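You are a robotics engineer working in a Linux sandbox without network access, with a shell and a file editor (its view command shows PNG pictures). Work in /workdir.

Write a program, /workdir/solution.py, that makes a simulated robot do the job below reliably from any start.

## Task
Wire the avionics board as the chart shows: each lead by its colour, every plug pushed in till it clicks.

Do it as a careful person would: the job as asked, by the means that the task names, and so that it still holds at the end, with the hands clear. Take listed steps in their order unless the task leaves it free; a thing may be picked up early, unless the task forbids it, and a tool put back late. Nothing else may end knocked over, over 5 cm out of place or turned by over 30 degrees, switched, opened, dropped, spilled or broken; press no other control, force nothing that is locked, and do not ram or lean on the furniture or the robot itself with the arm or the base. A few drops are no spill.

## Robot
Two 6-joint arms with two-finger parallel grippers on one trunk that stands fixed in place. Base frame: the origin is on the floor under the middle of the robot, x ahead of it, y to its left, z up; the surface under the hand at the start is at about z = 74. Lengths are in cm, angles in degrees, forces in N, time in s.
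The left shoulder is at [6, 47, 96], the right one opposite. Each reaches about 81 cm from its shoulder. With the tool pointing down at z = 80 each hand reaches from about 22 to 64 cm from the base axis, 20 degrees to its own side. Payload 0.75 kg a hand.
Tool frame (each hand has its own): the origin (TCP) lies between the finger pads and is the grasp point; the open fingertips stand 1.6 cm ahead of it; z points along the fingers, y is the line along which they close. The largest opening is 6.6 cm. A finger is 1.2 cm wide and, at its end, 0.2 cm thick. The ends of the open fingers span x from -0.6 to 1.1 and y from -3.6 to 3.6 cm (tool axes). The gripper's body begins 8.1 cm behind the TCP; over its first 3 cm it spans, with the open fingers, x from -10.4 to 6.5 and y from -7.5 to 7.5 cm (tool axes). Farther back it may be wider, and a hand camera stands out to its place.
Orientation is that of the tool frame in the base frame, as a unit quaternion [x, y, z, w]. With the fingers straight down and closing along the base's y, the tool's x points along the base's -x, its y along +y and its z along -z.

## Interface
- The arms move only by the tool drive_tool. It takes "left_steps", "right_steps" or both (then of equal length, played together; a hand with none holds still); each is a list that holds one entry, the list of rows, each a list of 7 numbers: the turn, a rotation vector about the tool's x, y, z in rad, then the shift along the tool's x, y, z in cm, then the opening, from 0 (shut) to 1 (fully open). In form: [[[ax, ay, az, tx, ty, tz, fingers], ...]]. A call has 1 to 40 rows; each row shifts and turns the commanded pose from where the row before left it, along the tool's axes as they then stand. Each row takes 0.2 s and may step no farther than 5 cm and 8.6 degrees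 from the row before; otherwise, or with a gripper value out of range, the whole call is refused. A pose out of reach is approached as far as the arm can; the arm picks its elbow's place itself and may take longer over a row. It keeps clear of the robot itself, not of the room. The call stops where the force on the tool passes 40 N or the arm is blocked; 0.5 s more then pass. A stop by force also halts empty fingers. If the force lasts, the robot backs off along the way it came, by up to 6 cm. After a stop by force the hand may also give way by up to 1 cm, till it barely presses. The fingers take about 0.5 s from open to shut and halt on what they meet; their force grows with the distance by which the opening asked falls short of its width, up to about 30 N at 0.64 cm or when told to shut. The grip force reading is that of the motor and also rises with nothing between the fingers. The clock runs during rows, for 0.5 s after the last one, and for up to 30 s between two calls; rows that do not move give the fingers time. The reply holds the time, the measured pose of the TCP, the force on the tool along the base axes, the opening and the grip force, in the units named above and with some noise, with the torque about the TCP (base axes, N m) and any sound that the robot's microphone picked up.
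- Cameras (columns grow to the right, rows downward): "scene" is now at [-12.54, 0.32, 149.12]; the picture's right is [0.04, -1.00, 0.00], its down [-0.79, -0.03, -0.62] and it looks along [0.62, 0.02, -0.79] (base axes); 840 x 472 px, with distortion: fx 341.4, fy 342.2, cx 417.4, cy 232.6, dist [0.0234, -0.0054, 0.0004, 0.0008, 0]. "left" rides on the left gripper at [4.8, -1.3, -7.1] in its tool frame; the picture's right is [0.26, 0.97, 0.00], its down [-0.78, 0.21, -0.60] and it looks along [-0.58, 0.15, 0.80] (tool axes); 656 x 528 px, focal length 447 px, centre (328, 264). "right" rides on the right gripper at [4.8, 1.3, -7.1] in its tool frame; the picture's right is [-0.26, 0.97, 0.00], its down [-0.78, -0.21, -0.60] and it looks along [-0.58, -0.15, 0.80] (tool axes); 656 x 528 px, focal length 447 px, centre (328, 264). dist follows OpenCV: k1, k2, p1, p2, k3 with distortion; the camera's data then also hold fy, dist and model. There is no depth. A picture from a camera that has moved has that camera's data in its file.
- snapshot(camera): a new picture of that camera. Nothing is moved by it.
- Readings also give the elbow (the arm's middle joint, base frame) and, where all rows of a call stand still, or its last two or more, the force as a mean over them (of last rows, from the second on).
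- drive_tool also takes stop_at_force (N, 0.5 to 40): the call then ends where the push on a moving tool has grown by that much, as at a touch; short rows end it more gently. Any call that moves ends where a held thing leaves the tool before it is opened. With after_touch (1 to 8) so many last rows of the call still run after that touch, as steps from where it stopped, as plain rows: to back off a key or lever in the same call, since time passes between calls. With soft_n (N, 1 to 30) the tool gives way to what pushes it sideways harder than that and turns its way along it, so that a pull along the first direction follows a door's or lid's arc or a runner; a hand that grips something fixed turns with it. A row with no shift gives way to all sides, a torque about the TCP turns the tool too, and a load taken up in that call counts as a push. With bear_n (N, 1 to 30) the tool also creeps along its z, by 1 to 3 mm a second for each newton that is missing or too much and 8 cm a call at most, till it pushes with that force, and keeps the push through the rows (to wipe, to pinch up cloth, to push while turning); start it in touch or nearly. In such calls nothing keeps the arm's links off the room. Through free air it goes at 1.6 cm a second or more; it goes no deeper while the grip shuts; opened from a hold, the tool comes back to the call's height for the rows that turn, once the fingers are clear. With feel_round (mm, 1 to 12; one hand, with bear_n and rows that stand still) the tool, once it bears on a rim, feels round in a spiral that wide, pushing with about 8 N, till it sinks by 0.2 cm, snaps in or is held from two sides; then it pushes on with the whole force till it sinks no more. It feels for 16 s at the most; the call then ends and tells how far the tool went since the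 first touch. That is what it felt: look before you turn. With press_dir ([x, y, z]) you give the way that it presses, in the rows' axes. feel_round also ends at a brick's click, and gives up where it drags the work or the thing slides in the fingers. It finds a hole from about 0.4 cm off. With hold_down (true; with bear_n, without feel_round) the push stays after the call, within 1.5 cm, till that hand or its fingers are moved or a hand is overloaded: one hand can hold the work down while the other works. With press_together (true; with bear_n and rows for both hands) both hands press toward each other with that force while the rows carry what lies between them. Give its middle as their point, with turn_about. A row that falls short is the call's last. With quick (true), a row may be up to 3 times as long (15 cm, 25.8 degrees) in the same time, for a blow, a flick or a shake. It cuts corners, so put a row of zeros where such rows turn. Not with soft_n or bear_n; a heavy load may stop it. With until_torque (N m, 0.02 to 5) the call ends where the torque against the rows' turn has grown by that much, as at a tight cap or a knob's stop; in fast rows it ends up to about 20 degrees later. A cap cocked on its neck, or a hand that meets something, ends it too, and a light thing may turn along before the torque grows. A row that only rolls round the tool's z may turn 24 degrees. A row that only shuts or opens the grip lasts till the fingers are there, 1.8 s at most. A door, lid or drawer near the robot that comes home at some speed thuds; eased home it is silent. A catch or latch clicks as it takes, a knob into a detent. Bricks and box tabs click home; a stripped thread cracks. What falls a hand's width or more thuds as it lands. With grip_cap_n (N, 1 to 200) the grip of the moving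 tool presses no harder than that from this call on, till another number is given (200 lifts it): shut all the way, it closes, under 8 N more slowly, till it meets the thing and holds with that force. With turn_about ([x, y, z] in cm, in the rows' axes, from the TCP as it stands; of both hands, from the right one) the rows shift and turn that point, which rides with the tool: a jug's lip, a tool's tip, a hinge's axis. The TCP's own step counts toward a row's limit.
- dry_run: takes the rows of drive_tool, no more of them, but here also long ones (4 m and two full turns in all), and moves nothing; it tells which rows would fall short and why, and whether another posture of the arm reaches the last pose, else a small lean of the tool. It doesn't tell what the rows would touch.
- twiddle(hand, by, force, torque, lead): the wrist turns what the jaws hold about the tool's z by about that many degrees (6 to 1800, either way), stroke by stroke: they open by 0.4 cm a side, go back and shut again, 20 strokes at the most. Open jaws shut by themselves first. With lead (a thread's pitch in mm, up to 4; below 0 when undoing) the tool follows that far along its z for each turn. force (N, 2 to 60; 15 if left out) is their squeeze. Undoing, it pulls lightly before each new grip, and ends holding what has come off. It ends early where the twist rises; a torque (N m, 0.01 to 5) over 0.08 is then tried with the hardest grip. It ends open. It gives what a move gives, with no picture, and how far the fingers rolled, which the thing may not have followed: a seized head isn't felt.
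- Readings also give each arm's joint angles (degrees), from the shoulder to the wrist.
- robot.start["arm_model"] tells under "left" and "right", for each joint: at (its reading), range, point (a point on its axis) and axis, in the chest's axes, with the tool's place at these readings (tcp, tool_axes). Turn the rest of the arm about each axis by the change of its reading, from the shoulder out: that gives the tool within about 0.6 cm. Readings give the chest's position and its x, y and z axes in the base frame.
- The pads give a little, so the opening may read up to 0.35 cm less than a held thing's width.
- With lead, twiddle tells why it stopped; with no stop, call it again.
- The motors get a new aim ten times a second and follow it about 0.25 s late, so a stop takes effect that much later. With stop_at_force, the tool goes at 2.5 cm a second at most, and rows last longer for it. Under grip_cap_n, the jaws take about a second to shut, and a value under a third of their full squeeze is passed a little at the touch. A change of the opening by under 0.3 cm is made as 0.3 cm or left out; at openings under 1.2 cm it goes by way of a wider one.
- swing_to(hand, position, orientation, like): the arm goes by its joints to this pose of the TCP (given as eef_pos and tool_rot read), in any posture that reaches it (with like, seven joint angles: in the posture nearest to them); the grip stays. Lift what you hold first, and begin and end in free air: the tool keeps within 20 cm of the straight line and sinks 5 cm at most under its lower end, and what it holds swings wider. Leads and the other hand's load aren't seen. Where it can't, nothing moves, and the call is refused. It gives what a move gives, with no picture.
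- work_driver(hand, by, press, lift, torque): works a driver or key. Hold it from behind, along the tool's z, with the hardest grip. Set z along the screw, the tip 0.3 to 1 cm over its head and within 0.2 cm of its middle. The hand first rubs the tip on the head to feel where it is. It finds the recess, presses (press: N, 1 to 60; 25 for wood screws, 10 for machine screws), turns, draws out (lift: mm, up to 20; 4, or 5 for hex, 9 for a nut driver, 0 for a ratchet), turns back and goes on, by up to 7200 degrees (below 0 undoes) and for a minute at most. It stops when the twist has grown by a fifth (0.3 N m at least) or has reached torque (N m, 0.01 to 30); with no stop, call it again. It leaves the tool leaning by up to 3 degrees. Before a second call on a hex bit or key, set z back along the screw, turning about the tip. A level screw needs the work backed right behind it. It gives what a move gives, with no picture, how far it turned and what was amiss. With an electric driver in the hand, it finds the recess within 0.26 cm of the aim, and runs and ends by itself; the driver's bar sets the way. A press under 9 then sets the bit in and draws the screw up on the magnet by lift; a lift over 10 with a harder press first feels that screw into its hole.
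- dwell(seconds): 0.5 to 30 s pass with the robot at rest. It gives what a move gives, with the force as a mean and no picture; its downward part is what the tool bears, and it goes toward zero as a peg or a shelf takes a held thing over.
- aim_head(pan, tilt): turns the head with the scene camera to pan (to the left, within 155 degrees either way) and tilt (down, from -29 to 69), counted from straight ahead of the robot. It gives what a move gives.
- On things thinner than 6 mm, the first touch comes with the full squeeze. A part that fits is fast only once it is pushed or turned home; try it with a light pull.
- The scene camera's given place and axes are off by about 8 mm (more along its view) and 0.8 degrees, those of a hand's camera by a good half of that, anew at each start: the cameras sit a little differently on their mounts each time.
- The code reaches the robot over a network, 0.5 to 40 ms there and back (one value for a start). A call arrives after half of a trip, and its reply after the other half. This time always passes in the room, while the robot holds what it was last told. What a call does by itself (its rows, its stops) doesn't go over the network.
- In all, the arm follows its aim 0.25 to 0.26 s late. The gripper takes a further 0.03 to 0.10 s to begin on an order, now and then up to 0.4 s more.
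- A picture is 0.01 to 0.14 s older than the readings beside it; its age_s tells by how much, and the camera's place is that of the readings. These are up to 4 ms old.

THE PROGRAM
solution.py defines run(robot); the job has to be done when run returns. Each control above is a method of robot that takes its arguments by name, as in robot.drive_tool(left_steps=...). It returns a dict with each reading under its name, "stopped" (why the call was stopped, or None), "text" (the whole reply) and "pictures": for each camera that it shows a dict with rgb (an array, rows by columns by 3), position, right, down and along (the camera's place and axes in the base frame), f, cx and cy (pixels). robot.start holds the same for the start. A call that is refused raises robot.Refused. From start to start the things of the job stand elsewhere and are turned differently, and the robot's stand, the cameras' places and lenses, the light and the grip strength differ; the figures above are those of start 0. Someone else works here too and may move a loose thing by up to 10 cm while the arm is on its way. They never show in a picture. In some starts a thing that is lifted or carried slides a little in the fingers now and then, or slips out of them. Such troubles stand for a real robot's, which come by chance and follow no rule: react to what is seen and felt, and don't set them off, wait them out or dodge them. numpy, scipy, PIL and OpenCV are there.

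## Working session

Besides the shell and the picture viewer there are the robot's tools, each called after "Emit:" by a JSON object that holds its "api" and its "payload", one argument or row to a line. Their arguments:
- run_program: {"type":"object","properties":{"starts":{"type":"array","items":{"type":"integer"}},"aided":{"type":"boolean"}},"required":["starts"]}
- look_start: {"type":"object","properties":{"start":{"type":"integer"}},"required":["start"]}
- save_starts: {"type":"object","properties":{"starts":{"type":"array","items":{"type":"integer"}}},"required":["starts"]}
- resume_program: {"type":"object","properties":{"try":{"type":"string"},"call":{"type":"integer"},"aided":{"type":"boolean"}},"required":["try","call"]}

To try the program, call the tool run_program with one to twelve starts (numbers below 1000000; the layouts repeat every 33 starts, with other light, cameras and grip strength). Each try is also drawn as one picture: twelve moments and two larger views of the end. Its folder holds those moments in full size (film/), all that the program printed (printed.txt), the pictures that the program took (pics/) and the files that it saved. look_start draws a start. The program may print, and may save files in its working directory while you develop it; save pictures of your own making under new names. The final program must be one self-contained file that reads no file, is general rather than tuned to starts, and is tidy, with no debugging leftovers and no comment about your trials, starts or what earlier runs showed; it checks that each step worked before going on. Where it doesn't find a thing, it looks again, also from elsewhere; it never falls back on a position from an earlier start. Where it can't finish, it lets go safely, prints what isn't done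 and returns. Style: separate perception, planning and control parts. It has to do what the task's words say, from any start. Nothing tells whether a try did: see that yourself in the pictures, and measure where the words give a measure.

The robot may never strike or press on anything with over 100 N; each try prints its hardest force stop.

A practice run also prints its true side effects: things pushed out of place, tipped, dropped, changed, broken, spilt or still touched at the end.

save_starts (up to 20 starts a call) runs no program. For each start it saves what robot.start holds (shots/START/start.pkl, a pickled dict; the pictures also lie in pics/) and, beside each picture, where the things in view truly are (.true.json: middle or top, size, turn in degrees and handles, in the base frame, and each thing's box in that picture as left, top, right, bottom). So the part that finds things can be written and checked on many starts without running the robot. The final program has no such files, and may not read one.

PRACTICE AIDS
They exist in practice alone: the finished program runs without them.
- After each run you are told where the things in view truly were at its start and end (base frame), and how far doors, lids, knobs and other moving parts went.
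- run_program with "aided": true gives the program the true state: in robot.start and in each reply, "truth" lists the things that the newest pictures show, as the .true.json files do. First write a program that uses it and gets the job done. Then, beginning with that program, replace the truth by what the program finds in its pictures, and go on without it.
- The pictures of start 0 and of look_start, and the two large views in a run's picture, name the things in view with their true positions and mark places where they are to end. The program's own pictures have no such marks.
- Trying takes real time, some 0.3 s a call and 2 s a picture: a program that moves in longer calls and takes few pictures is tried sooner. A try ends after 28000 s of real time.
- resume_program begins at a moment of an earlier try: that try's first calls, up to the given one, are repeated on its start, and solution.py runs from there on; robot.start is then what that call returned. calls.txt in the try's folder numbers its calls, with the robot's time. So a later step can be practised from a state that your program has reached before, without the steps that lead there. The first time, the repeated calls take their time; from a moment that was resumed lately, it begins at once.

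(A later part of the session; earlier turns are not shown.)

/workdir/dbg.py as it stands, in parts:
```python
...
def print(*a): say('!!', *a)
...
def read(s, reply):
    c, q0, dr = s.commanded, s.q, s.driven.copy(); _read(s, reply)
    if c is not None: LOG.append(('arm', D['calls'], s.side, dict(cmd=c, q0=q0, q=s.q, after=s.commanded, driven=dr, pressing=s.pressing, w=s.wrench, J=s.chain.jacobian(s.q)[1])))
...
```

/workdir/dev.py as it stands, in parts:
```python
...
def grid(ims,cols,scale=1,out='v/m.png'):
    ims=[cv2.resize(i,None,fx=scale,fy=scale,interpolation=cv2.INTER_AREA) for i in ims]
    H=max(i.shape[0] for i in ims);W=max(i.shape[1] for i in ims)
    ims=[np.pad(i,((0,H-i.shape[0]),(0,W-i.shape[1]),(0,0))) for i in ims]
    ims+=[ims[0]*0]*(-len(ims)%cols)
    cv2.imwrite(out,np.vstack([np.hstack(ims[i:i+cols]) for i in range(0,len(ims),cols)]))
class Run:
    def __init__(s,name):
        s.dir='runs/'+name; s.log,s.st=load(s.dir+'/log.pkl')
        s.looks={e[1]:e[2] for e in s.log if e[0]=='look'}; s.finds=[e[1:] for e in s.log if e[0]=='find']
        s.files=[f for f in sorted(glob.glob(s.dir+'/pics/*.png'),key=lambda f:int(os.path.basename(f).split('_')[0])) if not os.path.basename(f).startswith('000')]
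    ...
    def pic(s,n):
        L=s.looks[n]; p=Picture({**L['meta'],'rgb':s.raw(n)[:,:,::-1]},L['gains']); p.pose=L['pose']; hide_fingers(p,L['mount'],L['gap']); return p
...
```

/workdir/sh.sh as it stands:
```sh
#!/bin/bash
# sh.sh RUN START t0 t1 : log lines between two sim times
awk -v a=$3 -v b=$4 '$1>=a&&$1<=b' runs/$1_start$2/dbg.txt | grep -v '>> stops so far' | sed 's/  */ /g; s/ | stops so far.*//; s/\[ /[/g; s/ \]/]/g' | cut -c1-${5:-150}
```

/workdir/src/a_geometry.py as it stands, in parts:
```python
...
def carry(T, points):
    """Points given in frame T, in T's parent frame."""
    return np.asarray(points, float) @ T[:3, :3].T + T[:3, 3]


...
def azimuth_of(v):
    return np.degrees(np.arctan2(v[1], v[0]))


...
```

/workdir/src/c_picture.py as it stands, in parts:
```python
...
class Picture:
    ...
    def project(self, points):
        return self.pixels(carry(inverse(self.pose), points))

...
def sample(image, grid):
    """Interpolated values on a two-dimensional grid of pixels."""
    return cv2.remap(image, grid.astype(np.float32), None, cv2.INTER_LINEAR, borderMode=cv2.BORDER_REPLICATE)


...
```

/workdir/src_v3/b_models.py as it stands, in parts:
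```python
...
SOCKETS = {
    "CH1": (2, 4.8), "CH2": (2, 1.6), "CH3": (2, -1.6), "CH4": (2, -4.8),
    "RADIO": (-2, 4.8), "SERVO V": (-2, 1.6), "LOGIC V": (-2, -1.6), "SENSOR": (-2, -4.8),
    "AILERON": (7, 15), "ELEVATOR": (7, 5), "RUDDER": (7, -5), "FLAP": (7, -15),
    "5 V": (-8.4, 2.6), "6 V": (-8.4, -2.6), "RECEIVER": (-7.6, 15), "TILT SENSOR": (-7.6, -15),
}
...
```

```bash
cd /workdir && cat > t33.py <<'EOF'
exec(open('dev.py').read())
import re
for d in sorted(glob.glob('runs/016_start*'))+sorted(glob.glob('runs/015_start*')):
    name=d[5:]
    try: R=Run(name)
    except Exception as e: print(name,'nolog'); continue
    L=open(d+'/dbg.txt').read().split('\n'); out=[]
    idx=[i for i,l in enumerate(L) if 'PLUG_IN white' in l or 'PLUG_IN purple' in l]
    for i in idx:
        j=next((k for k in range(i+1,len(L)) if re.search(r'c\d+ [A-Z_]{4,}',L[k])),len(L))
        seg=L[i:j]; w=L[i].split(); col,side,sock=w[3],w[4],' '.join(w[5:])
        pics=[int(l.split()[3]) for l in seg if ' pic ' in l and 'mark' in l]
        az=[re.search(r'az (-?\d+)',l).group(1) for l in seg if 'settled' in l]
        gap=[l.split()[-1] for l in seg if 'press' in l]
        snap=any('snap' in l for l in seg); n=sum('press' in l for l in seg)
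        tr=None
        if pics:
            lk=R.looks[pics[0]]; f=[x for x in R.finds if x[0]==pics[0]][0]
            ts=[t for t in lk['truth'] or [] if t['name']==col+' plug']
            if ts: t=min(ts,key=lambda t:np.linalg.norm(np.array(t['centre'])-f[3][0][:3,3])); tr=t
        out.append(f"{col[0]}:{side[0]}:{sock[:4]}:az{az[0] if az else '?'}:{'A' if gap and float(gap[0])<1.2 else 'W'}:T{tr and round(tr.get('turn',999))}:{'OK' if snap else 'x'}{n}")
    print(name,' '.join(out))
print(tr)
EOF
python t33.py
```

```text
016_start0 w:r:RADI:az0:W:T999:OK4 w:l:RECE:az-0:W:T999:OK21 p:r:TILT:az-0:W:TNone:OK29 p:r:TILT:az1:W:TNone:OK25 p:r:TILT:az90:A:TNone:x27 p:r:TILT:az90:A:TNone:x27 p:r:TILT:az90:A:TNone:x27 p:r:SENS:az0:W:TNone:OK5
016_start1 w:r:RADI:az90:A:T999:x32 w:r:RADI:az90:A:T999:x33 w:r:RADI:az90:A:T999:OK28 w:l:RECE:az0:W:T999:x32 w:l:RECE:az-0:W:T999:OK7 p:r:TILT:az?:W:TNone:x0 p:r:SENS:az91:A:TNone:OK17 p:r:TILT:az1:W:TNone:OK8
016_start10 w:r:RECE:az90:A:T999:OK20 w:l:RADI:az0:W:T999:OK4 p:r:SENS:az-0:W:TNone:OK5 p:r:TILT:az91:A:TNone:OK5
016_start11 w:r:RADI:az89:A:T999:OK7 w:l:RECE:az-1:W:T999:OK11 p:r:TILT:az-1:W:TNone:OK6 p:r:TILT:az-1:W:TNone:OK16 p:r:TILT:az-0:W:TNone:OK8 p:r:TILT:az90:A:TNone:OK17 p:r:TILT:az-1:W:TNone:OK6 p:r:SENS:az89:A:TNone:OK7
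016_start17 w:r:RECE:az89:A:T999:OK7 w:l:RADI:az-1:W:T999:OK18 p:l:SENS:az-90:A:TNone:x30 p:l:SENS:az-91:A:TNone:OK18 p:r:TILT:az0:W:TNone:OK6
016_start18 w:r:RADI:az-0:W:T999:OK4 w:l:RECE:az-1:W:T999:OK16 p:r:SENS:az1:W:TNone:OK8 p:r:TILT:az90:A:TNone:OK28
016_start2 w:r:RECE:az92:A:T999:OK9 w:l:RADI:az-0:W:T999:OK6 p:r:SENS:az-0:W:TNone:OK6 p:l:TILT:az-90:A:TNone:OK19
016_start23 w:r:RADI:az-0:W:T999:OK7 w:l:RECE:az-0:W:T999:OK26 p:r:SENS:az1:W:TNone:OK6 p:r:TILT:az91:A:TNone:OK5
016_start4 w:r:RADI:az0:W:T999:OK6 w:l:RECE:az180:W:T999:x27 w:l:RECE:az179:W:T999:x27 w:l:RECE:az180:W:T999:x27 w:l:RECE:az180:W:T999:x27 w:l:RECE:az-179:W:T999:x27 w:l:RECE:az180:W:T999:x27 w:l:RECE:az180:W:T999:x27 w:l:RECE:az179:W:T999:x28 w:l:RECE:az-180:W:T999:x29 w:l:RECE:az180:W:T999:x28 w:l:RECE:az-180:W:T999:x28 p:l:TILT:az-90:A:TNone:OK7 p:r:SENS:az1:W:TNone:OK4
016_start6 w:r:RADI:az0:W:T999:OK8 w:l:RECE:az180:W:T999:x27 w:l:RECE:az179:W:T999:x27 w:l:RECE:az179:W:T999:x27 w:l:RECE:az180:W:T999:x27 w:l:RECE:az179:W:T999:x27 w:l:RECE:az179:W:T999:x27 w:l:RECE:az179:W:T999:x27 w:l:RECE:az179:W:T999:x27 w:r:RADI:az0:W:T999:OK14 w:l:RECE:az180:W:T999:x27 w:l:RECE:az180:W:T999:x27 p:l:TILT:az-91:A:TNone:OK10 p:r:SENS:az0:W:TNone:OK7
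016_start8 w:r:RADI:az-1:W:T999:x31 w:r:RADI:az-0:W:T999:OK17 w:l:RECE:az179:W:T999:x27 w:l:RECE:az179:W:T999:x27 w:l:RECE:az-180:W:T999:x27 w:r:RADI:az1:W:T999:OK5 w:l:RECE:az179:W:T999:x27 w:l:RECE:az180:W:T999:x27 w:l:RECE:az180:W:T999:x27 w:l:RECE:az180:W:T999:x27 w:l:RECE:az180:W:T999:x9
016_start9 w:r:RADI:az-0:W:T999:OK20 w:l:RECE:az179:W:T999:x27 w:l:RECE:az179:W:T999:x27 w:l:RECE:az-179:W:T999:x27 w:l:RECE:az-180:W:T999:x27 w:l:RECE:az-179:W:T999:x27 w:l:RECE:az-180:W:T999:x27 w:l:RECE:az-180:W:T999:x27 w:l:RECE:az180:W:T999:x27 w:r:RADI:az0:W:T999:OK6 w:l:RECE:az180:W:T999:x27 w:l:RECE:az-179:W:T999:x27 w:l:RECE:az180:W:T999:x27
015_start0 p:l:SENS:az-90:A:TNone:OK13 p:r:TILT:az0:W:TNone:OK5Traceback (most recent call last):
  File "/workdir/t33.py", line 20, in <module>
    if ts: t=min(ts,key=lambda t:np.linalg.norm(np.array(t['centre'])-f[3][0][:3,3])); tr=t
             ~~~^^^^^^^^^^^^^^^^^^^^^^^^^^^^^^^^^^^^^^^^^^^^^^^^^^^^^^^^^^^^^^^^^^^^^
  File "/workdir/t33.py", line 20, in <lambda>
    if ts: t=min(ts,key=lambda t:np.linalg.norm(np.array(t['centre'])-f[3][0][:3,3])); tr=t
                                                                      ~~~~^^^
TypeError: 'NoneType' object is not subscriptable
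```

```bash
cd /workdir && cat t29.py; ./sh.sh 016 4 443 500 130 | grep "sockets"; python t29.py 016 2 4:70,71,72,73
```

```text
from dev import *
ims=[]
for a in sys.argv[3:]:
    st,ns=a.split(':'); r=Run('%s_start%s'%(sys.argv[1],st)+'/'*0) if 0 else None
    r=Run.__new__(Run); Run.__init__(r,'%s_start%s'%(sys.argv[1],st))
    for n in ns.split(','):
        im=r.show(int(n)); cv2.putText(im,'s'+st,(90,25),0,.9,(0,0,255),2); ims.append(im)
cols=int(sys.argv[2]); grid(ims,cols,min(1,1500/cols/656))
 448 c285 pic 71 left sockets 1 shift [0.13 -0.34 -0.01]
 463 c300 pic 72 left sockets 0 shift [0. 0. 0.]
 463 c300 pic 72 left sockets 0 shift [0. 0. 0.]
 478 c314 pic 73 left sockets 0 shift [0. 0. 0.]
 478 c314 pic 73 left sockets 0 shift [0. 0. 0.]
 497 c333 pic 74 left sockets 0 shift [0. 0. 0.]
 497 c333 pic 74 left sockets 0 shift [0. 0. 0.]Traceback (most recent call last):
  File "/workdir/t29.py", line 7, in <module>
    im=r.show(int(n)); cv2.putText(im,'s'+st,(90,25),0,.9,(0,0,255),2); ims.append(im)
  File "/workdir/dev.py", line 30, in show
    for m,col,e,r in s.finds:
        ^^^^^^^^^
ValueError: too many values to unpack (expected 4)
```

View /workdir/v/m.png

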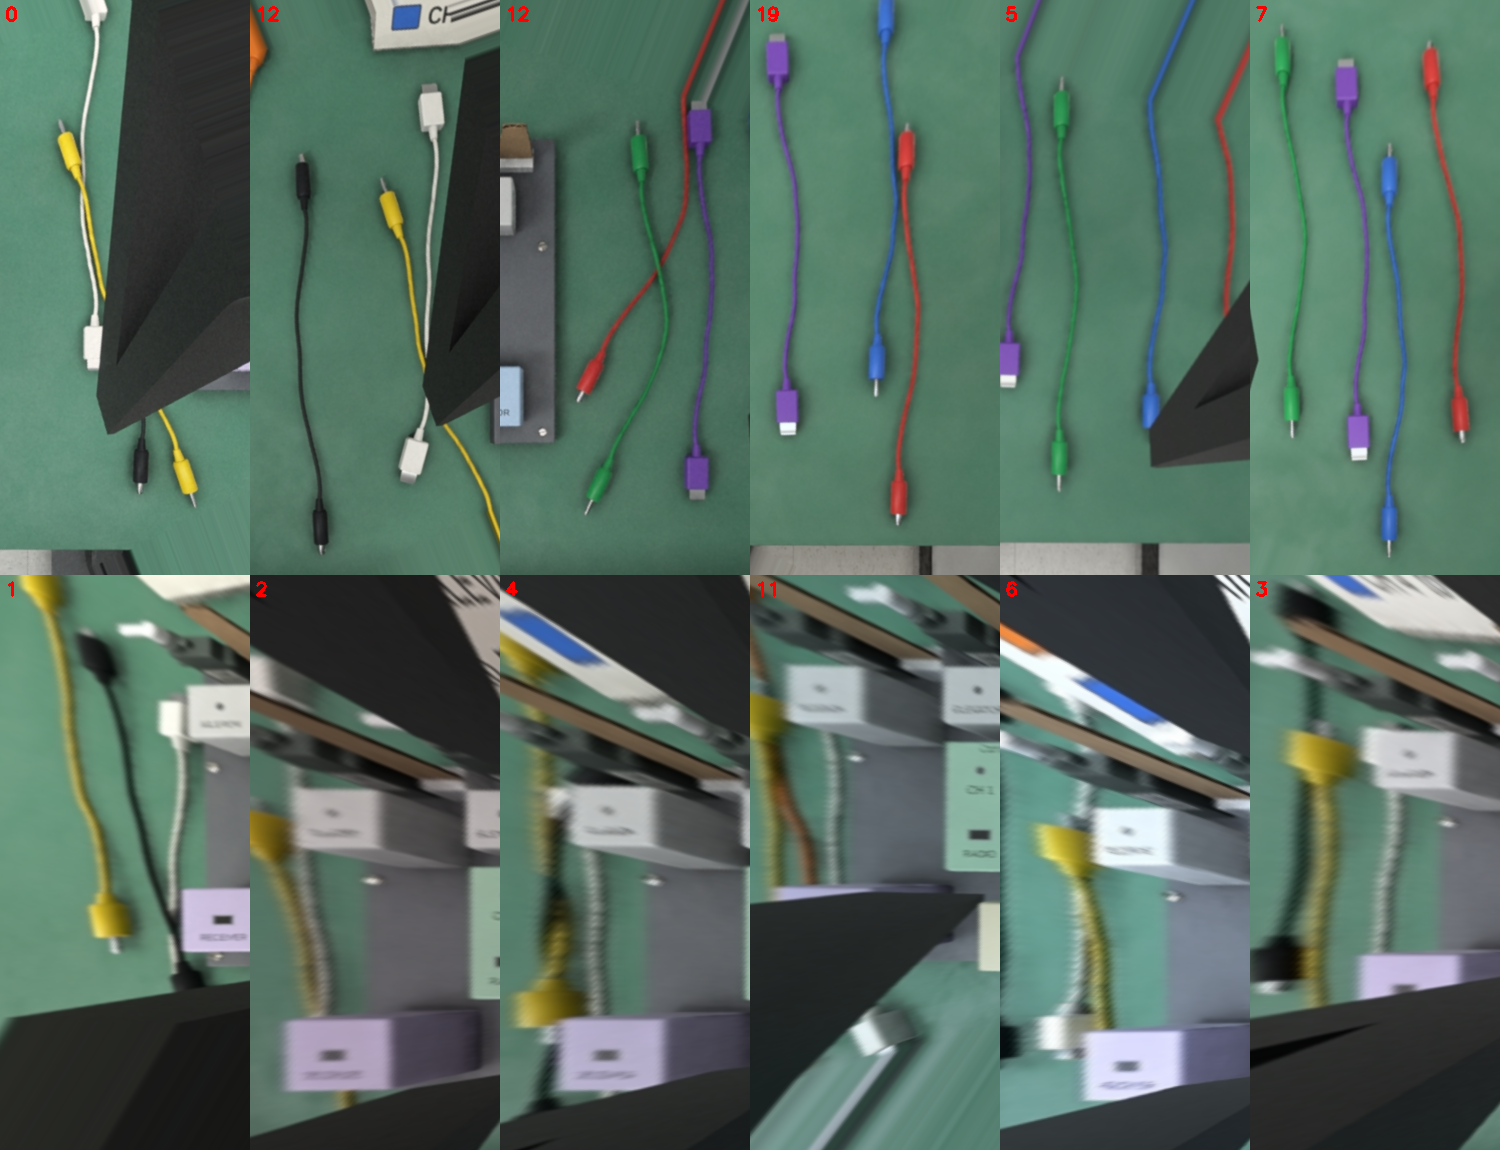

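```bash
cd /workdir && sed -i "s/s.finds=\[e\[1:\] for e in s.log if e\[0\]=='find'\]/s.finds=[e[1:5] for e in s.log if e[0]=='find']; s.find_args=[e[5] if len(e)>5 else () for e in s.log if e[0]=='find']/" dev.py && python t29.py 016 2 4:70,71,72,73
```

```text
(no output)
```

View /workdir/v/m.png

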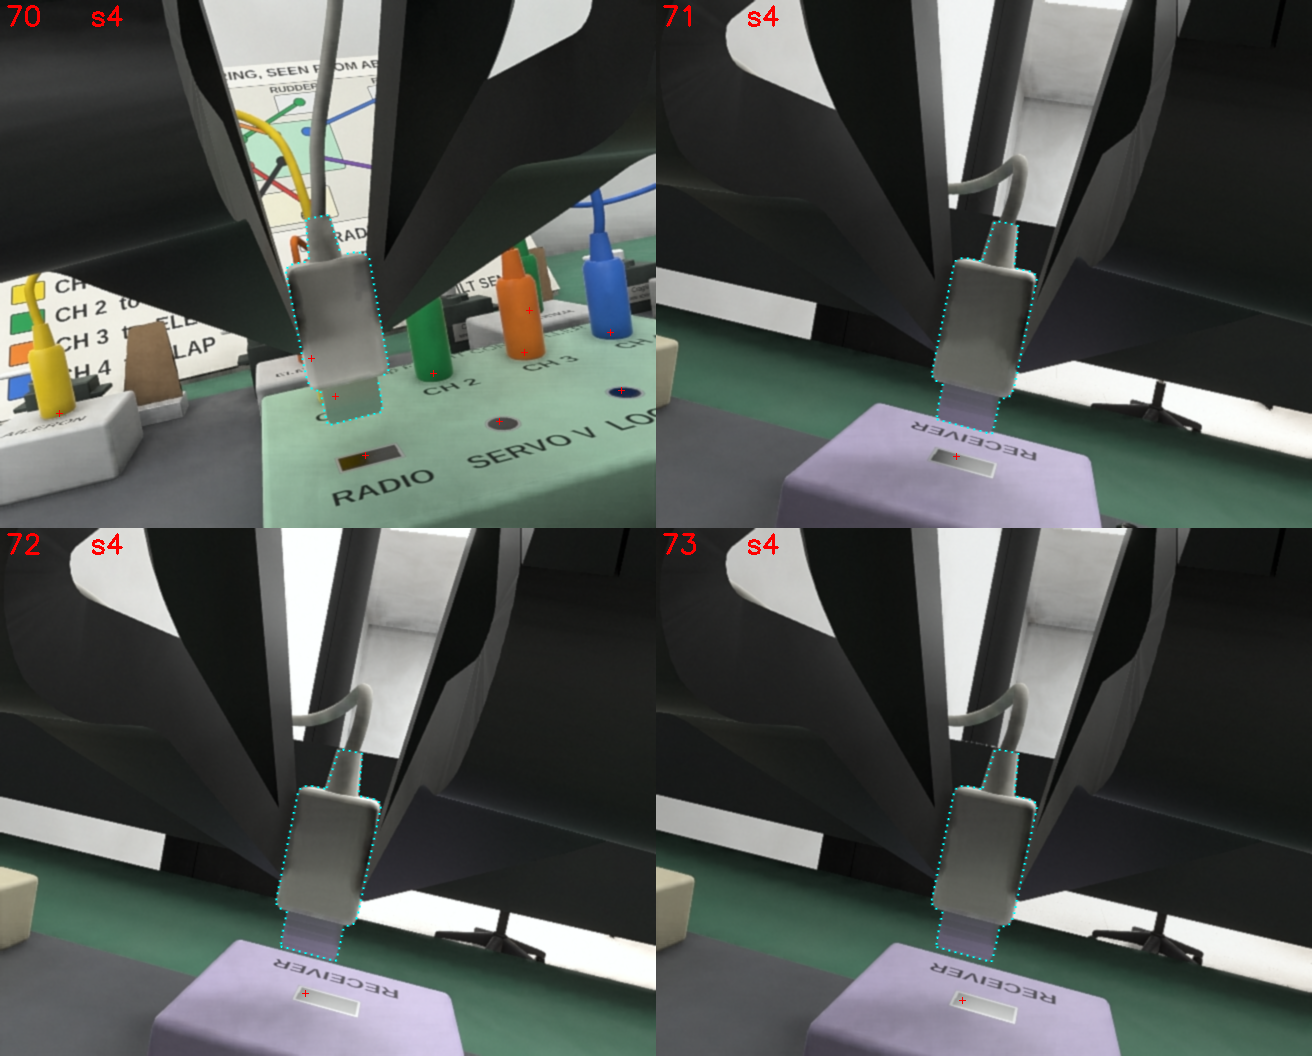

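```bash
cd /workdir; python - <<'EOF'
exec(open('dev.py').read())
R=Run('016_start4')
for t in R.looks[71]['truth']: print(t)
print(R.looks[71]['board'])
EOF
```

```text
{'name': 'yellow lead', 'centre': [44.4, 5.4, 85.3], 'corners': [[40.3, 0.7, 81.0], [41.9, 0.9, 85.2], [46.3, 10.1, 84.0], [45.4, 11.1, 81.8]], 'top_z': 88.2}
{'name': 'yellow plug', 'centre': [40.3, 0.8, 78.3], 'size': [1.2, 1.2, 4.9], 'yaw': -100.0, 'tilt': 1, 'foot_top_z': [75.8, 80.7]}
{'name': 'yellow plug', 'centre': [45.3, 11.0, 78.3], 'size': [1.2, 1.2, 4.9], 'yaw': 79.0, 'tilt': 0, 'foot_top_z': [75.9, 80.8]}
{'name': 'green lead', 'centre': [46.4, -5.1, 81.5], 'corners': [[45.3, -9.0, 80.6], [50.3, -7.5, 81.2], [50.6, -4.6, 80.2], [40.2, -2.3, 81.4]], 'top_z': 82.9}
{'name': 'green plug', 'centre': [45.3, -9.0, 78.2], 'size': [1.2, 1.2, 4.9], 'yaw': -80.0, 'tilt': 0, 'foot_top_z': [75.8, 80.7]}
{'name': 'green plug', 'centre': [40.3, -2.4, 78.3], 'size': [1.2, 1.2, 4.9], 'yaw': -31.0, 'tilt': 1, 'foot_top_z': [75.8, 80.7]}
{'name': 'orange lead', 'centre': [46.0, -4.0, 80.8], 'corners': [[40.3, -5.5, 81.0], [45.9, -7.0, 79.9], [49.9, -3.0, 79.6], [45.3, 1.0, 80.6]], 'top_z': 82.7}
{'name': 'orange plug', 'centre': [45.3, 1.0, 78.3], 'size': [1.2, 1.2, 4.9], 'yaw': -110.0, 'tilt': 0, 'foot_top_z': [75.8, 80.7]}
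{'name': 'orange plug', 'centre': [40.3, -5.6, 78.3], 'size': [1.2, 1.2, 4.9], 'yaw': 101.0, 'tilt': 1, 'foot_top_z': [75.8, 80.7]}
{'name': 'blue lead', 'centre': [46.2, -13.7, 82.1], 'corners': [[40.2, -8.8, 81.0], [46.2, -19.4, 82.4], [49.6, -17.3, 81.3], [45.3, -10.1, 82.9]], 'top_z': 83.0}
{'name': 'blue plug', 'centre': [45.3, -19.0, 78.3], 'size': [1.2, 1.2, 4.9], 'yaw': -121.0, 'tilt': 1, 'foot_top_z': [75.8, 80.7]}
{'name': 'blue plug', 'centre': [40.3, -8.8, 78.3], 'size': [1.2, 1.2, 4.9], 'yaw': 36.0, 'tilt': 0, 'foot_top_z': [75.8, 80.7]}
{'name': 'white lead', 'centre': [30.8, 4.4, 84.1], 'corners': [[27.7, 8.2, 83.4], [31.3, 1.1, 85.9], [36.2, 0.7, 81.0], [30.8, 11.1, 83.2]], 'top_z': 86.0}
{'name': 'white plug', 'centre': [30.9, 10.9, 80.4], 'size': [1.7, 1.0, 4.4], 'yaw': 90.0, 'tilt': 0, 'foot_top_z': [78.1, 82.6]}
{'name': 'white plug', 'centre': [36.3, 0.8, 78.5], 'size': [1.7, 1.0, 4.4], 'yaw': -91.0, 'tilt': 1, 'foot_top_z': [76.3, 80.7]}
{'name': 'red lead', 'centre': [43.4, -46.9, 74.3], 'corners': [[32.5, -43.0, 74.6], [54.7, -49.7, 74.6], [54.7, -49.7, 74.6], [32.5, -43.0, 74.6]], 'top_z': 74.6}
[[ 1.   -0.01  0.   37.93]
 [ 0.01  1.    0.   -3.91]
 [ 0.    0.    1.   77.18]
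 [ 0.    0.    0.    1.  ]]
```

```bash
cd /workdir && cat > aims.py <<'EOF'
exec(open('dev.py').read())
import re
def aims(run):
    """each take_aim picture: run, pic, lead colour, side, socket, later presses"""
    out=[]
    for d in sorted(glob.glob('runs/%s_start*'%run)):
        L=open(d+'/dbg.txt').read().split('\n'); cur=None; last=None
        for l in L:
            w=l.split()
            if len(w)>3 and w[2]=='PLUG_IN': cur=(w[3],w[4],' '.join(w[5:])); last=None
            elif len(w)>2 and re.fullmatch('[A-Z_]{4,}',w[2]): cur=None
            elif cur and ' sockets ' in l and (last is None or last['pic']!=int(w[3])):
                last=dict(run=d[5:],pic=int(w[3]),colour=cur[0],side=cur[1],socket=cur[2],n=int(w[6]),tips=[],snap=False,t=float(w[0])); out.append(last)
            elif cur and last and ' press ' in l:
                last['tips'].append(np.array(re.search(r'tip \[(.*?)\]',l).group(1).split(),float))
            elif cur and last and 'snap' in l: last['snap']=True
    return out
RUNS={}
def get(name):
    if name not in RUNS: RUNS[name]=Run(name)
    return RUNS[name]
def rectified(a,half=1.5,step=0.02):
    R=get(a['run']); p=R.pic(a['pic']); B=R.looks[a['pic']]['board']
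    g=np.arange(-half,half,step); X,Y=np.meshgrid(-g,-g,indexing='ij')
    P=carry(B,np.stack([X+SOCKETS[a['socket']][0],Y+SOCKETS[a['socket']][1],0*X],-1))
    return sample(p.rgb,p.project(P))[:,:,::-1].clip(0,255).astype('u1').copy()
EOF
cat > t34.py <<'EOF'
exec(open('aims.py').read())
A=aims('016'); print(len(A))
U=[a for a in A if a['colour'] in('white','purple')]
seen=set(); ims=[]
for a in U:
    key=(a['run'],a['socket'],round(a['t']/120))
    if key in seen: continue
    seen.add(key); im=rectified(a,1.3,0.02); cv2.drawMarker(im,(65,65),(0,0,255),cv2.MARKER_CROSS,7)
    cv2.putText(im,'%s.%d %s%d'%(a['run'][9:],a['pic'],'ok' if a['snap'] else 'X',len(a['tips'])),(2,12),0,.42,(0,0,255)); ims.append(im)
J=[a for a in A if a['colour'] not in('white','purple')][::5]
for a in J:
    im=rectified(a,1.3,0.02); cv2.drawMarker(im,(65,65),(0,0,255),cv2.MARKER_CROSS,7)
    cv2.putText(im,'%s.%d %s%d'%(a['run'][9:],a['pic'],'ok' if a['snap'] else 'X',len(a['tips'])),(2,12),0,.42,(0,0,255)); ims.append(im)
grid(ims[:108],12)
EOF
python t34.py
```

```text
350
```

View /workdir/v/m.png

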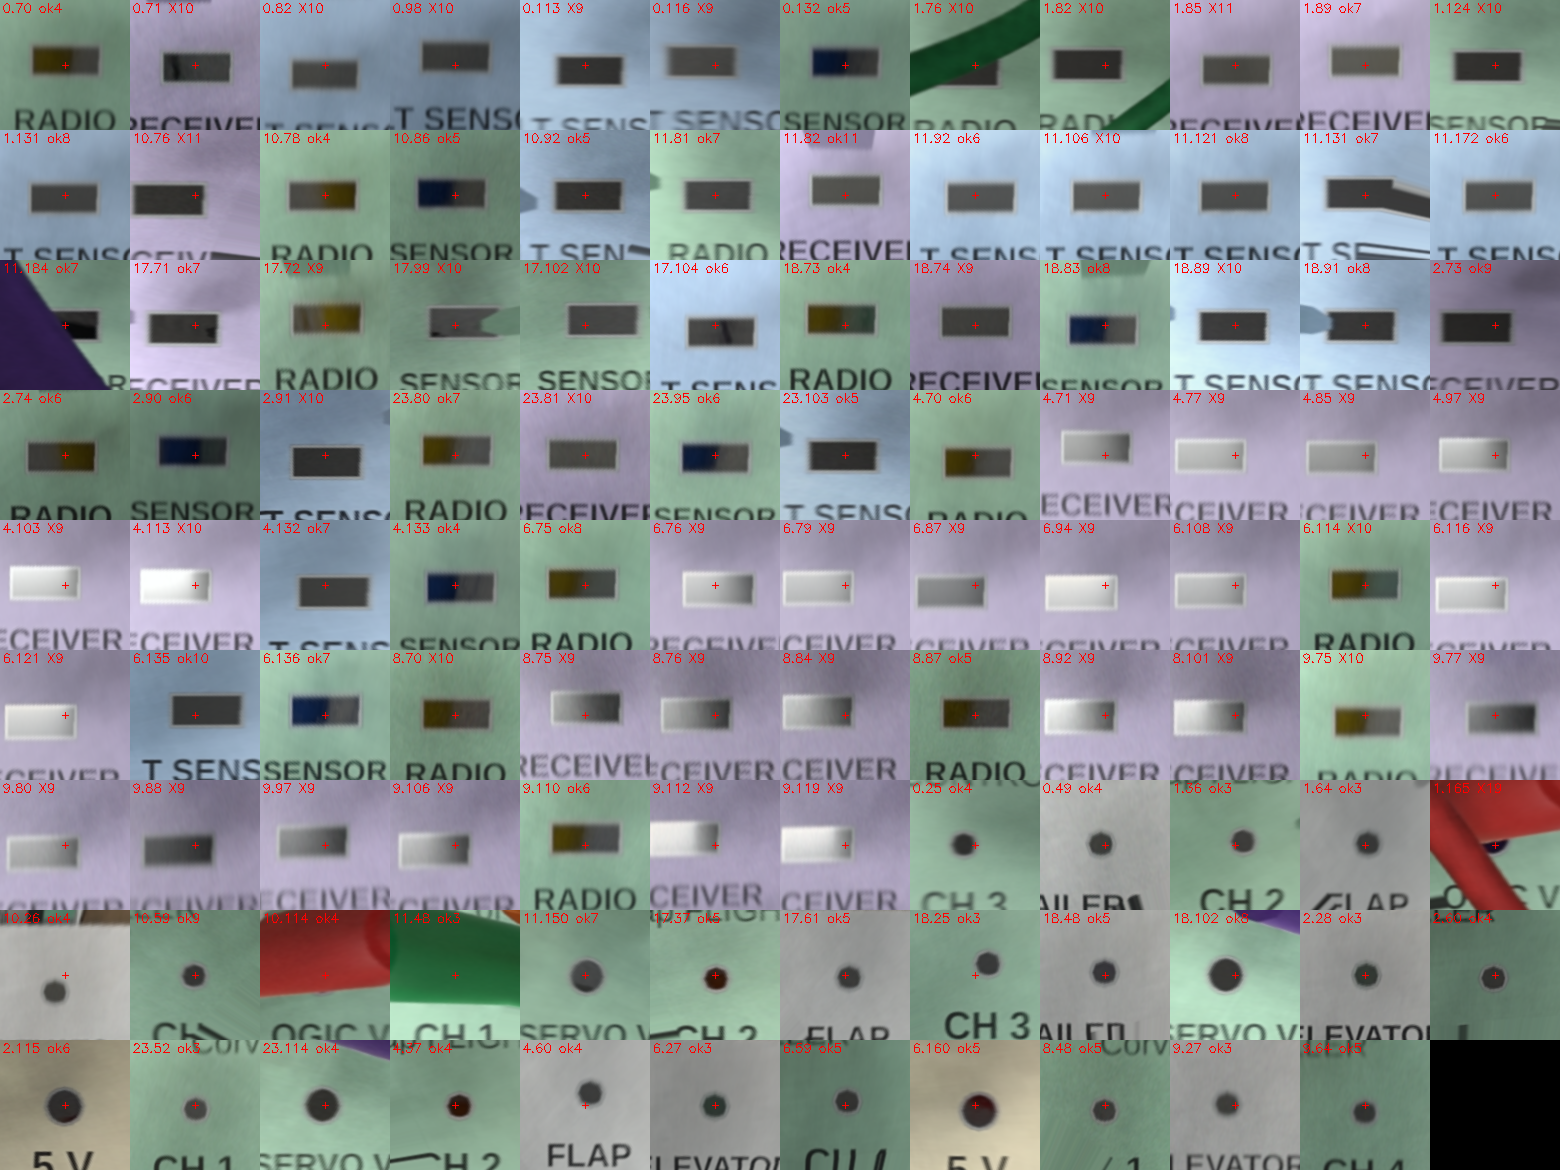

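```bash
cd /workdir && cat > t35.py <<'EOF'
exec(open('aims.py').read())
A=aims('016')
for a in A:
    if a['colour'] not in('white','purple') or not a['tips']: continue
    R=get(a['run']); T=R.looks[a['pic']]['tool']; az=azimuth_of(T[:3,2])
    if abs(az)>150: continue
    tips=np.array(a['tips']); sunk=np.flatnonzero(tips[:,2]<-0.36)
    f=lambda v:'(%.2f %.2f %.2f)'%tuple(v)
    print(a['run'][9:],a['pic'],a['side'][0],a['socket'][:5],'az%.0f'%az,'n',a['n'],'first',f(tips[0]),'span x %.2f %.2f y %.2f %.2f'%(tips[:,0].min(),tips[:,0].max(),tips[:,1].min(),tips[:,1].max()) if not len(sunk) else 'SUNK %d %s'%(sunk[0],f(tips[sunk[0]])), 'last z %.2f'%tips[-1,2],'ok' if a['snap'] else '')
EOF
python t35.py | head -90
```

```text
0 70 r RADIO az-0 n 1 first (0.01 -0.06 -0.25) SUNK 1 (0.06 -0.02 -0.37) last z -0.91 ok
0 71 l RECEI az-0 n 1 first (0.01 0.03 -0.17) span x 0.01 0.07 y -0.20 0.03 last z 0.29 
0 72 l RECEI az-0 n 1 first (0.00 -0.09 0.01) SUNK 8 (0.01 -0.01 -0.37) last z -0.85 ok
0 82 r TILT  az-1 n 1 first (-0.08 -0.10 0.01) span x -0.08 0.17 y -0.11 0.12 last z 0.23 
0 83 r TILT  az-0 n 1 first (0.08 -0.06 -0.13) span x 0.08 0.27 y -0.06 0.34 last z 0.39 
0 84 r TILT  az-0 n 0 first (0.10 -0.06 -0.20) SUNK 4 (0.15 0.01 -0.38) last z -0.87 ok
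0 98 r TILT  az1 n 1 first (-0.04 -0.05 -0.00) span x -0.04 0.14 y -0.11 0.11 last z 0.05 
0 99 r TILT  az1 n 1 first (0.07 -0.18 0.00) span x 0.07 0.22 y -0.19 0.20 last z 0.05 
0 100 r TILT  az0 n 1 first (0.05 -0.01 -0.24) SUNK 2 (0.07 0.03 -0.39) last z -0.91 ok
0 113 r TILT  az89 n 1 first (0.01 0.11 0.07) span x -0.10 0.03 y 0.08 0.17 last z 0.02 
0 114 r TILT  az89 n 1 first (0.19 -0.01 0.07) span x -0.09 0.24 y -0.11 0.19 last z -0.00 
0 115 r TILT  az89 n 1 first (0.11 -0.01 0.05) span x -0.48 0.23 y -0.10 0.24 last z 0.04 
0 116 r TILT  az89 n 1 first (-0.00 0.04 -0.03) span x -0.19 0.14 y -0.06 0.15 last z -0.04 
0 117 r TILT  az89 n 1 first (-0.02 0.09 0.04) span x -0.17 0.08 y -0.11 0.30 last z -0.00 
0 118 r TILT  az89 n 1 first (-0.02 0.10 0.01) span x -0.11 0.04 y -0.21 0.32 last z -0.08 
0 119 r TILT  az90 n 1 first (-0.01 0.04 0.09) span x -0.06 0.15 y 0.01 0.17 last z 0.08 
0 121 r TILT  az90 n 0 first (-0.02 0.07 0.10) span x -0.13 0.09 y 0.04 0.26 last z 0.04 
0 122 r TILT  az90 n 0 first (0.02 0.05 0.04) span x -0.11 0.18 y -0.10 0.33 last z 0.01 
0 132 r SENSO az0 n 1 first (0.10 -0.08 -0.25) SUNK 2 (0.10 -0.01 -0.37) last z -0.92 ok
1 76 r RADIO az91 n 0 first (-0.06 0.07 -0.15) span x -0.06 -0.01 y 0.07 0.25 last z 0.41 
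1 77 r RADIO az90 n 1 first (0.03 0.17 -0.13) span x -0.00 0.20 y 0.12 0.52 last z 1.00 
1 78 r RADIO az89 n 1 first (0.11 0.01 0.12) span x -0.02 0.11 y 0.01 0.47 last z 0.91 
1 79 r RADIO az89 n 1 first (0.01 0.11 -0.17) span x -0.03 0.16 y 0.11 0.57 last z 0.85 
1 80 r RADIO az90 n 1 first (0.07 -0.00 0.10) span x -0.04 0.07 y 0.00 0.49 last z 0.93 
1 81 r RADIO az89 n 1 first (-0.01 0.12 -0.15) span x -0.05 0.16 y 0.12 0.53 last z 1.03 
1 82 r RADIO az90 n 1 first (-0.02 0.15 -0.27) span x -0.02 -0.01 y 0.15 0.25 last z 0.15 
1 83 r RADIO az89 n 1 first (0.26 -0.06 0.05) span x -0.05 0.32 y -0.09 0.09 last z -0.00 
1 84 r RADIO az90 n 1 first (-0.07 -0.00 0.06) SUNK 6 (0.00 0.18 -0.38) last z -0.84 ok
1 85 l RECEI az0 n 1 first (0.03 -0.03 -0.28) span x 0.00 0.22 y -0.28 -0.03 last z 0.68 
1 86 l RECEI az-0 n 1 first (-0.03 -0.05 -0.16) span x -0.05 0.19 y -0.23 -0.02 last z 0.84 
1 87 l RECEI az0 n 1 first (0.03 -0.19 0.07) span x -0.05 0.05 y -0.21 0.10 last z 0.14 
1 89 l RECEI az0 n 1 first (0.01 -0.11 -0.04) SUNK 4 (-0.01 -0.01 -0.37) last z -0.97 ok
1 124 r SENSO az91 n 1 first (0.04 0.07 -0.24) span x 0.04 0.06 y 0.07 0.30 last z 0.29 
1 125 r SENSO az91 n 1 first (-0.00 0.11 -0.19) SUNK 4 (0.02 0.15 -0.38) last z -0.87 ok
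1 131 r TILT  az0 n 1 first (0.14 -0.10 -0.17) SUNK 4 (0.14 -0.02 -0.40) last z -0.96 ok
10 76 r RECEI az90 n 1 first (-0.03 0.04 -0.15) span x -0.26 -0.02 y 0.01 0.57 last z 0.96 
10 77 r RECEI az90 n 1 first (-0.06 0.13 -0.10) SUNK 5 (-0.05 0.21 -0.37) last z -0.86 ok
10 78 l RADIO az-1 n 1 first (0.05 0.00 -0.28) SUNK 2 (0.05 -0.02 -0.47) last z -0.96 ok
10 86 r SENSO az1 n 1 first (0.00 0.00 -0.23) SUNK 3 (0.02 0.03 -0.45) last z -0.89 ok
10 92 r TILT  az91 n 1 first (-0.04 -0.00 -0.27) SUNK 2 (-0.01 0.01 -0.37) last z -0.83 ok
11 81 r RADIO az89 n 1 first (0.01 0.00 -0.27) SUNK 4 (0.04 0.03 -0.39) last z -0.92 ok
11 82 l RECEI az-1 n 1 first (-0.01 0.06 -0.20) SUNK 9 (0.00 0.00 -0.44) last z -0.85 ok
11 92 r TILT  az-0 n 1 first (0.01 -0.08 -0.27) SUNK 2 (0.01 -0.05 -0.43) last z -0.99 ok
11 106 r TILT  az-0 n 1 first (0.02 -0.03 -0.20) span x 0.01 0.04 y -0.03 0.01 last z 0.08 
11 107 r TILT  az-0 n 1 first (0.04 -0.06 -0.25) SUNK 3 (0.04 -0.01 -0.45) last z -0.86 ok
11 121 r TILT  az-1 n 1 first (0.08 -0.13 -0.14) SUNK 4 (0.11 -0.03 -0.40) last z -0.99 ok
11 130 r TILT  az90 n 1 first (0.04 0.01 -0.19) span x -0.01 0.08 y 0.01 0.15 last z 0.06 
11 131 r TILT  az90 n 0 first (0.11 -0.07 -0.03) SUNK 4 (0.09 0.20 -0.38) last z -0.95 ok
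11 172 r TILT  az-0 n 1 first (0.03 -0.09 -0.18) SUNK 3 (0.02 -0.01 -0.41) last z -0.96 ok
11 184 r SENSO az88 n 0 first (0.05 0.04 -0.21) SUNK 4 (0.05 0.08 -0.39) last z -0.92 ok
17 71 r RECEI az90 n 1 first (0.04 0.01 -0.19) SUNK 4 (0.08 0.10 -0.37) last z -0.91 ok
17 72 l RADIO az-1 n 1 first (-0.04 -0.53 0.43) span x -0.04 -0.01 y -0.56 -0.53 last z 0.42 
17 73 l RADIO az-1 n 1 first (0.32 0.22 0.23) SUNK 1 (0.33 0.22 -0.38) last z -0.85 ok
17 99 l SENSO az-91 n 1 first (-0.01 -0.06 -0.11) span x -0.01 0.06 y -0.28 -0.05 last z 0.46 
17 100 l SENSO az-90 n 1 first (0.04 -0.13 -0.01) span x -0.07 0.05 y -0.17 -0.01 last z 0.01 
17 101 l SENSO az-90 n 1 first (0.01 -0.12 -0.14) span x 0.01 0.18 y -0.52 -0.11 last z 1.32 
17 102 l SENSO az-92 n 1 first (-0.02 -0.09 -0.15) span x -0.02 -0.01 y -0.34 -0.09 last z 0.86 
17 103 l SENSO az-91 n 1 first (0.25 -0.03 -0.05) SUNK 5 (0.01 -0.17 -0.41) last z -0.98 ok
17 104 r TILT  az0 n 1 first (0.12 0.01 -0.16) SUNK 3 (0.15 -0.03 -0.44) last z -0.97 ok
18 73 r RADIO az-1 n 1 first (0.03 -0.03 -0.30) SUNK 1 (0.03 -0.01 -0.38) last z -0.92 ok
18 74 l RECEI az-1 n 1 first (-0.08 -0.04 -0.04) span x -0.08 -0.05 y -0.05 -0.02 last z -0.04 
18 75 l RECEI az-1 n 1 first (0.08 0.02 -0.20) SUNK 4 (0.13 0.06 -0.37) last z -0.91 ok
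18 83 r SENSO az-0 n 1 first (0.07 -0.10 -0.23) SUNK 4 (0.06 -0.05 -0.37) last z -0.93 ok
18 89 r TILT  az91 n 1 first (0.04 0.07 -0.19) span x 0.04 0.10 y 0.07 0.27 last z 0.10 
18 90 r TILT  az91 n 1 first (0.06 0.06 -0.15) span x 0.06 0.10 y 0.06 0.23 last z 0.01 
18 91 r TILT  az90 n 1 first (-0.19 -0.02 -0.00) SUNK 5 (0.11 0.17 -0.40) last z -0.85 ok
2 73 r RECEI az90 n 1 first (-0.05 0.08 -0.18) SUNK 7 (-0.02 0.12 -0.41) last z -0.89 ok
2 74 l RADIO az-1 n 1 first (0.03 0.06 -0.24) SUNK 3 (0.05 0.01 -0.37) last z -0.97 ok
2 90 r SENSO az-0 n 1 first (-0.01 -0.01 -0.21) SUNK 2 (0.01 0.02 -0.38) last z -0.89 ok
2 91 l TILT  az-89 n 1 first (0.19 0.02 -0.01) span x 0.02 0.19 y -0.31 0.02 last z 0.51 
2 92 l TILT  az-91 n 1 first (0.19 -0.01 0.03) SUNK 7 (0.04 -0.21 -0.43) last z -0.88 ok
23 80 r RADIO az0 n 1 first (-0.02 -0.03 -0.20) SUNK 3 (-0.03 0.02 -0.38) last z -0.96 ok
23 81 l RECEI az-0 n 1 first (-0.09 -0.05 -0.20) span x -0.10 -0.05 y -0.12 -0.04 last z 0.25 
23 82 l RECEI az-0 n 1 first (0.06 -0.07 -0.05) span x 0.03 0.06 y -0.07 0.00 last z 0.28 
23 84 l RECEI az-0 n 1 first (0.04 -0.04 -0.05) SUNK 4 (0.04 0.04 -0.46) last z -0.87 ok
23 95 r SENSO az1 n 1 first (-0.03 0.01 -0.07) SUNK 3 (0.12 -0.06 -0.41) last z -0.96 ok
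23 103 r TILT  az91 n 1 first (-0.06 0.07 -0.22) SUNK 2 (-0.01 0.07 -0.42) last z -0.84 ok
4 70 r RADIO az0 n 1 first (0.03 -0.02 -0.31) SUNK 3 (0.04 0.01 -0.44) last z -1.00 ok
4 132 l TILT  az-89 n 1 first (0.01 -0.07 -0.32) SUNK 4 (0.02 -0.09 -0.37) last z -0.95 ok
4 133 r SENSO az1 n 1 first (0.04 -0.08 -0.31) SUNK 1 (0.05 -0.02 -0.45) last z -1.00 ok
6 75 r RADIO az1 n 1 first (0.05 -0.14 -0.28) SUNK 5 (0.07 -0.10 -0.41) last z -0.96 ok
6 114 r RADIO az0 n 1 first (0.03 -0.12 -0.27) span x 0.03 0.06 y -0.12 -0.04 last z 0.13 
6 115 r RADIO az0 n 1 first (0.03 -0.09 -0.30) SUNK 1 (0.03 -0.08 -0.39) last z -0.93 ok
6 135 l TILT  az-90 n 1 first (0.06 0.08 -0.06) SUNK 7 (-0.01 -0.21 -0.43) last z -0.97 ok
6 136 r SENSO az0 n 1 first (0.03 -0.06 -0.25) SUNK 4 (0.07 -0.04 -0.37) last z -0.88 ok
8 70 r RADIO az-1 n 1 first (-0.05 0.15 -0.00) span x -0.09 -0.01 y -0.15 0.17 last z 0.48 
8 71 r RADIO az-1 n 1 first (0.06 0.01 -0.16) span x 0.03 0.19 y -0.05 0.23 last z 0.77 
8 72 r RADIO az-0 n 1 first (0.10 0.24 0.02) span x -0.03 0.10 y -0.11 0.24 last z 0.02 
8 73 r RADIO az-0 n 1 first (-0.08 0.03 -0.09) span x -0.08 0.08 y -0.01 0.11 last z 0.30 
8 74 r RADIO az0 n 1 first (0.05 -0.07 -0.22) SUNK 3 (0.07 -0.02 -0.37) last z -0.90 okException ignored on flushing sys.stdout:
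BrokenPipeError: [Errno 32] Broken pipe
```

```bash
cd /workdir && ./sh.sh 016 11 545 850 140 | grep -vE "sockets|press|settled|PLAN|RECOVER" | cut -d' ' -f2,4- | head -80
```

```text
551 pic 89 mark 0.96 at [40.59 -9.68 92.14] moved [1.29 -0.49 -0.2] tilt 4 roll 2
552 pic 90 mark 0.96 at [40.56 -9.7 92.11] moved [1.26 -0.51 -0.22] tilt 4 roll 2
556 pic 91 mark 0.98 at [40.62 -9.34 92.42] moved [0.05 0.36 0.31] tilt 4 roll -3
560 closed left 0.06 grip [-0. -0.02 0.98] slant 75 az -105 
560 plan 14.4 right TILT SENSOR {'right': 'plug', 'left': 'cord'}
560 PLUG_IN purple right TILT SENSOR
568 pic 92 mark 0.90 at [40.61 -19.15 80.25] moved [0.03 -0.01 -0.] tilt 2 roll 0
568 hold right True [-0.12 -0.02 1.26] slant 49 gap 1.58
576 >> heard: snap
583 TAKE_OVER purple left plug
588 pic 93 mark 0.91 at [40.78 -13.93 88.25] moved [0.3 0.49 -0.13] tilt 4 roll 10
591 pic 94 mark 0.88 at [40.73 -13.86 88.26] moved [0.25 0.56 -0.12] tilt 4 roll -2
595 pic 95 mark 0.88 at [40.64 -14.16 88.25] moved [-0.09 -0.3 -0.01] tilt 4 roll 7
596 pic 96 mark 0.77 at [40.74 -14.05 88.24] moved [0.09 0.11 -0.01] tilt 5 roll -59
596 !! purple lead: the hanging plug is not where it can be taken
604 TAKE_OVER purple left plug
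615 pic 97 mark 0.94 at [32.57 -13.91 85.79] moved [-0.48 0.67 -0.34] tilt 7 roll -12
617 pic 98 mark 0.94 at [32.7 -13.94 85.76] moved [-0.35 0.64 -0.38] tilt 7 roll 20
621 pic 99 mark 0.86 at [33. -14.14 85.75] moved [0.31 -0.19 -0.01] tilt 5 roll -13
622 pic 100 mark 0.92 at [32.36 -13.86 85.62] moved [-0.64 0.27 -0.13] tilt 4 roll -65
626 pic 101 mark 0.90 at [32.38 -13.86 85.58] moved [-0.63 0.28 -0.17] tilt 4 roll -65
626 !! purple lead: the hanging plug is not where it can be taken
636 TAKE_OVER purple left plug
644 pic 102 mark 0.96 at [31.48 -18.44 85.98] moved [0.1 0.79 -0.23] tilt 2 roll 70
647 pic 103 mark 0.96 at [31.42 -18.47 85.91] moved [0.05 0.75 -0.3] tilt 3 roll 71
647 !! purple lead: the plug under the other hand can't be taken
653 UNPLUG purple TILT SENSOR plug
658 pic 104 mark 0.87 at [40.69 -19.11 78.42] moved [0.13 -0. -0.07] tilt 0 roll -0
660 closed right 1.61 grip [0.19 0. 0.96] slant 50 az -1 
666 >> heard: pop
669 pic 105 mark 0.82 at [41.21 -18.24 86.24] moved [-0.13 -0. 0.02] tilt 2 roll 0
669 hold right True [0.26 -0. 0.85] slant 51 gap 1.58
669 plan 12.1 right TILT SENSOR {'right': 'plug', 'left': 'cord'}
669 PLUG_IN purple right TILT SENSOR
673 pic 106 mark 0.85 at [40.48 -19.25 80.03] moved [0.03 -0.01 0.01] tilt 1 roll -0
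673 hold right True [0.24 -0.01 0.87] slant 52 gap 1.58
690 pic 107 mark 0.83 at [40.65 -18.99 80.4] moved [-0.01 -0.01 -0.] tilt 1 roll -0
690 hold right True [0.24 -0.01 0.86] slant 52 gap 1.58
700 >> heard: snap
706 TAKE_OVER purple left plug
711 pic 108 mark 0.95 at [40.4 -13.79 88.45] moved [0.32 0.69 -0.17] tilt 4 roll -65
714 pic 109 mark 0.96 at [40.35 -13.84 88.46] moved [0.27 0.63 -0.17] tilt 5 roll -65
714 !! purple lead: the plug under the other hand can't be taken
720 TAKE_OVER purple left plug
730 pic 110 mark 0.88 at [33.02 -14.15 85.58] moved [-0.02 0.48 -0.27] tilt 6 roll -8
732 pic 111 mark 0.92 at [32.88 -14.02 85.6] moved [-0.15 0.61 -0.25] tilt 6 roll -30
737 pic 112 mark 0.87 at [32.78 -14.16 85.78] moved [-0.09 -0.15 0.18] tilt 6 roll -2
739 pic 113 mark 0.88 at [32.29 -14.14 85.77] moved [-0.49 0.03 -0.01] tilt 6 roll -66
742 pic 114 mark 0.92 at [32.46 -14.17 85.88] moved [-0.33 -0.01 0.1] tilt 6 roll -67
742 !! purple lead: the hanging plug is not where it can be taken
752 TAKE_OVER purple left plug
759 pic 115 mark 0.90 at [32.54 -14.13 86.27] moved [-0.16 0.58 -0.18] tilt 5 roll -9
762 pic 116 mark 0.91 at [32.5 -14.13 86.26] moved [-0.2 0.58 -0.19] tilt 5 roll -11
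765 pic 117 mark 0.87 at [32.17 -14.18 86.14] moved [-0.33 -0.05 -0.12] tilt 7 roll -6
767 pic 118 mark 0.93 at [32.11 -14.28 86.25] moved [-0.05 -0.1 0.11] tilt 3 roll -74
767 !! purple lead: the hanging plug is not where it can be taken
777 UNPLUG purple TILT SENSOR plug
783 pic 119 mark 0.86 at [40.77 -19.04 78.41] moved [0.22 0.06 -0.08] tilt 3 roll 0
785 closed right 1.58 grip [0.19 0. 0.98] slant 50 az -0 
791 >> heard: pop
794 pic 120 mark 0.93 at [41.3 -18.1 86.34] moved [-0.2 -0.01 0.1] tilt 1 roll -0
794 hold right True [0.24 -0.01 0.76] slant 51 gap 1.58
794 plan 12.1 right TILT SENSOR {'right': 'plug', 'left': 'cord'}
794 PLUG_IN purple right TILT SENSOR
798 pic 121 mark 0.86 at [40.48 -19.22 80.18] moved [-0.06 -0. -0.01] tilt 1 roll 0
798 hold right True [0.28 -0. 0.73] slant 52 gap 1.58
808 >> heard: snap
815 TAKE_OVER purple left plug
820 pic 122 mark 0.96 at [40.27 -13.84 88.03] moved [0.1 0.6 -0.17] tilt 4 roll 82
822 pic 123 mark 0.95 at [40.32 -13.67 88.] moved [0.15 0.77 -0.2] tilt 3 roll 82
822 !! purple lead: the plug under the other hand can't be taken
828 TAKE_OVER purple left plug
832 pic 124 mark 0.94 at [40.31 -13.73 87.96] moved [0.09 0.71 -0.16] tilt 2 roll 81
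842 pic 125 mark 0.95 at [40.34 -13.72 87.89] moved [0.11 0.72 -0.23] tilt 3 roll 81
842 !! purple lead: the plug under the other hand can't be taken
```

```bash
cd /workdir && python t29.py 016 3 11:91,93,96,97,100,102
```

```text
(no output)
```

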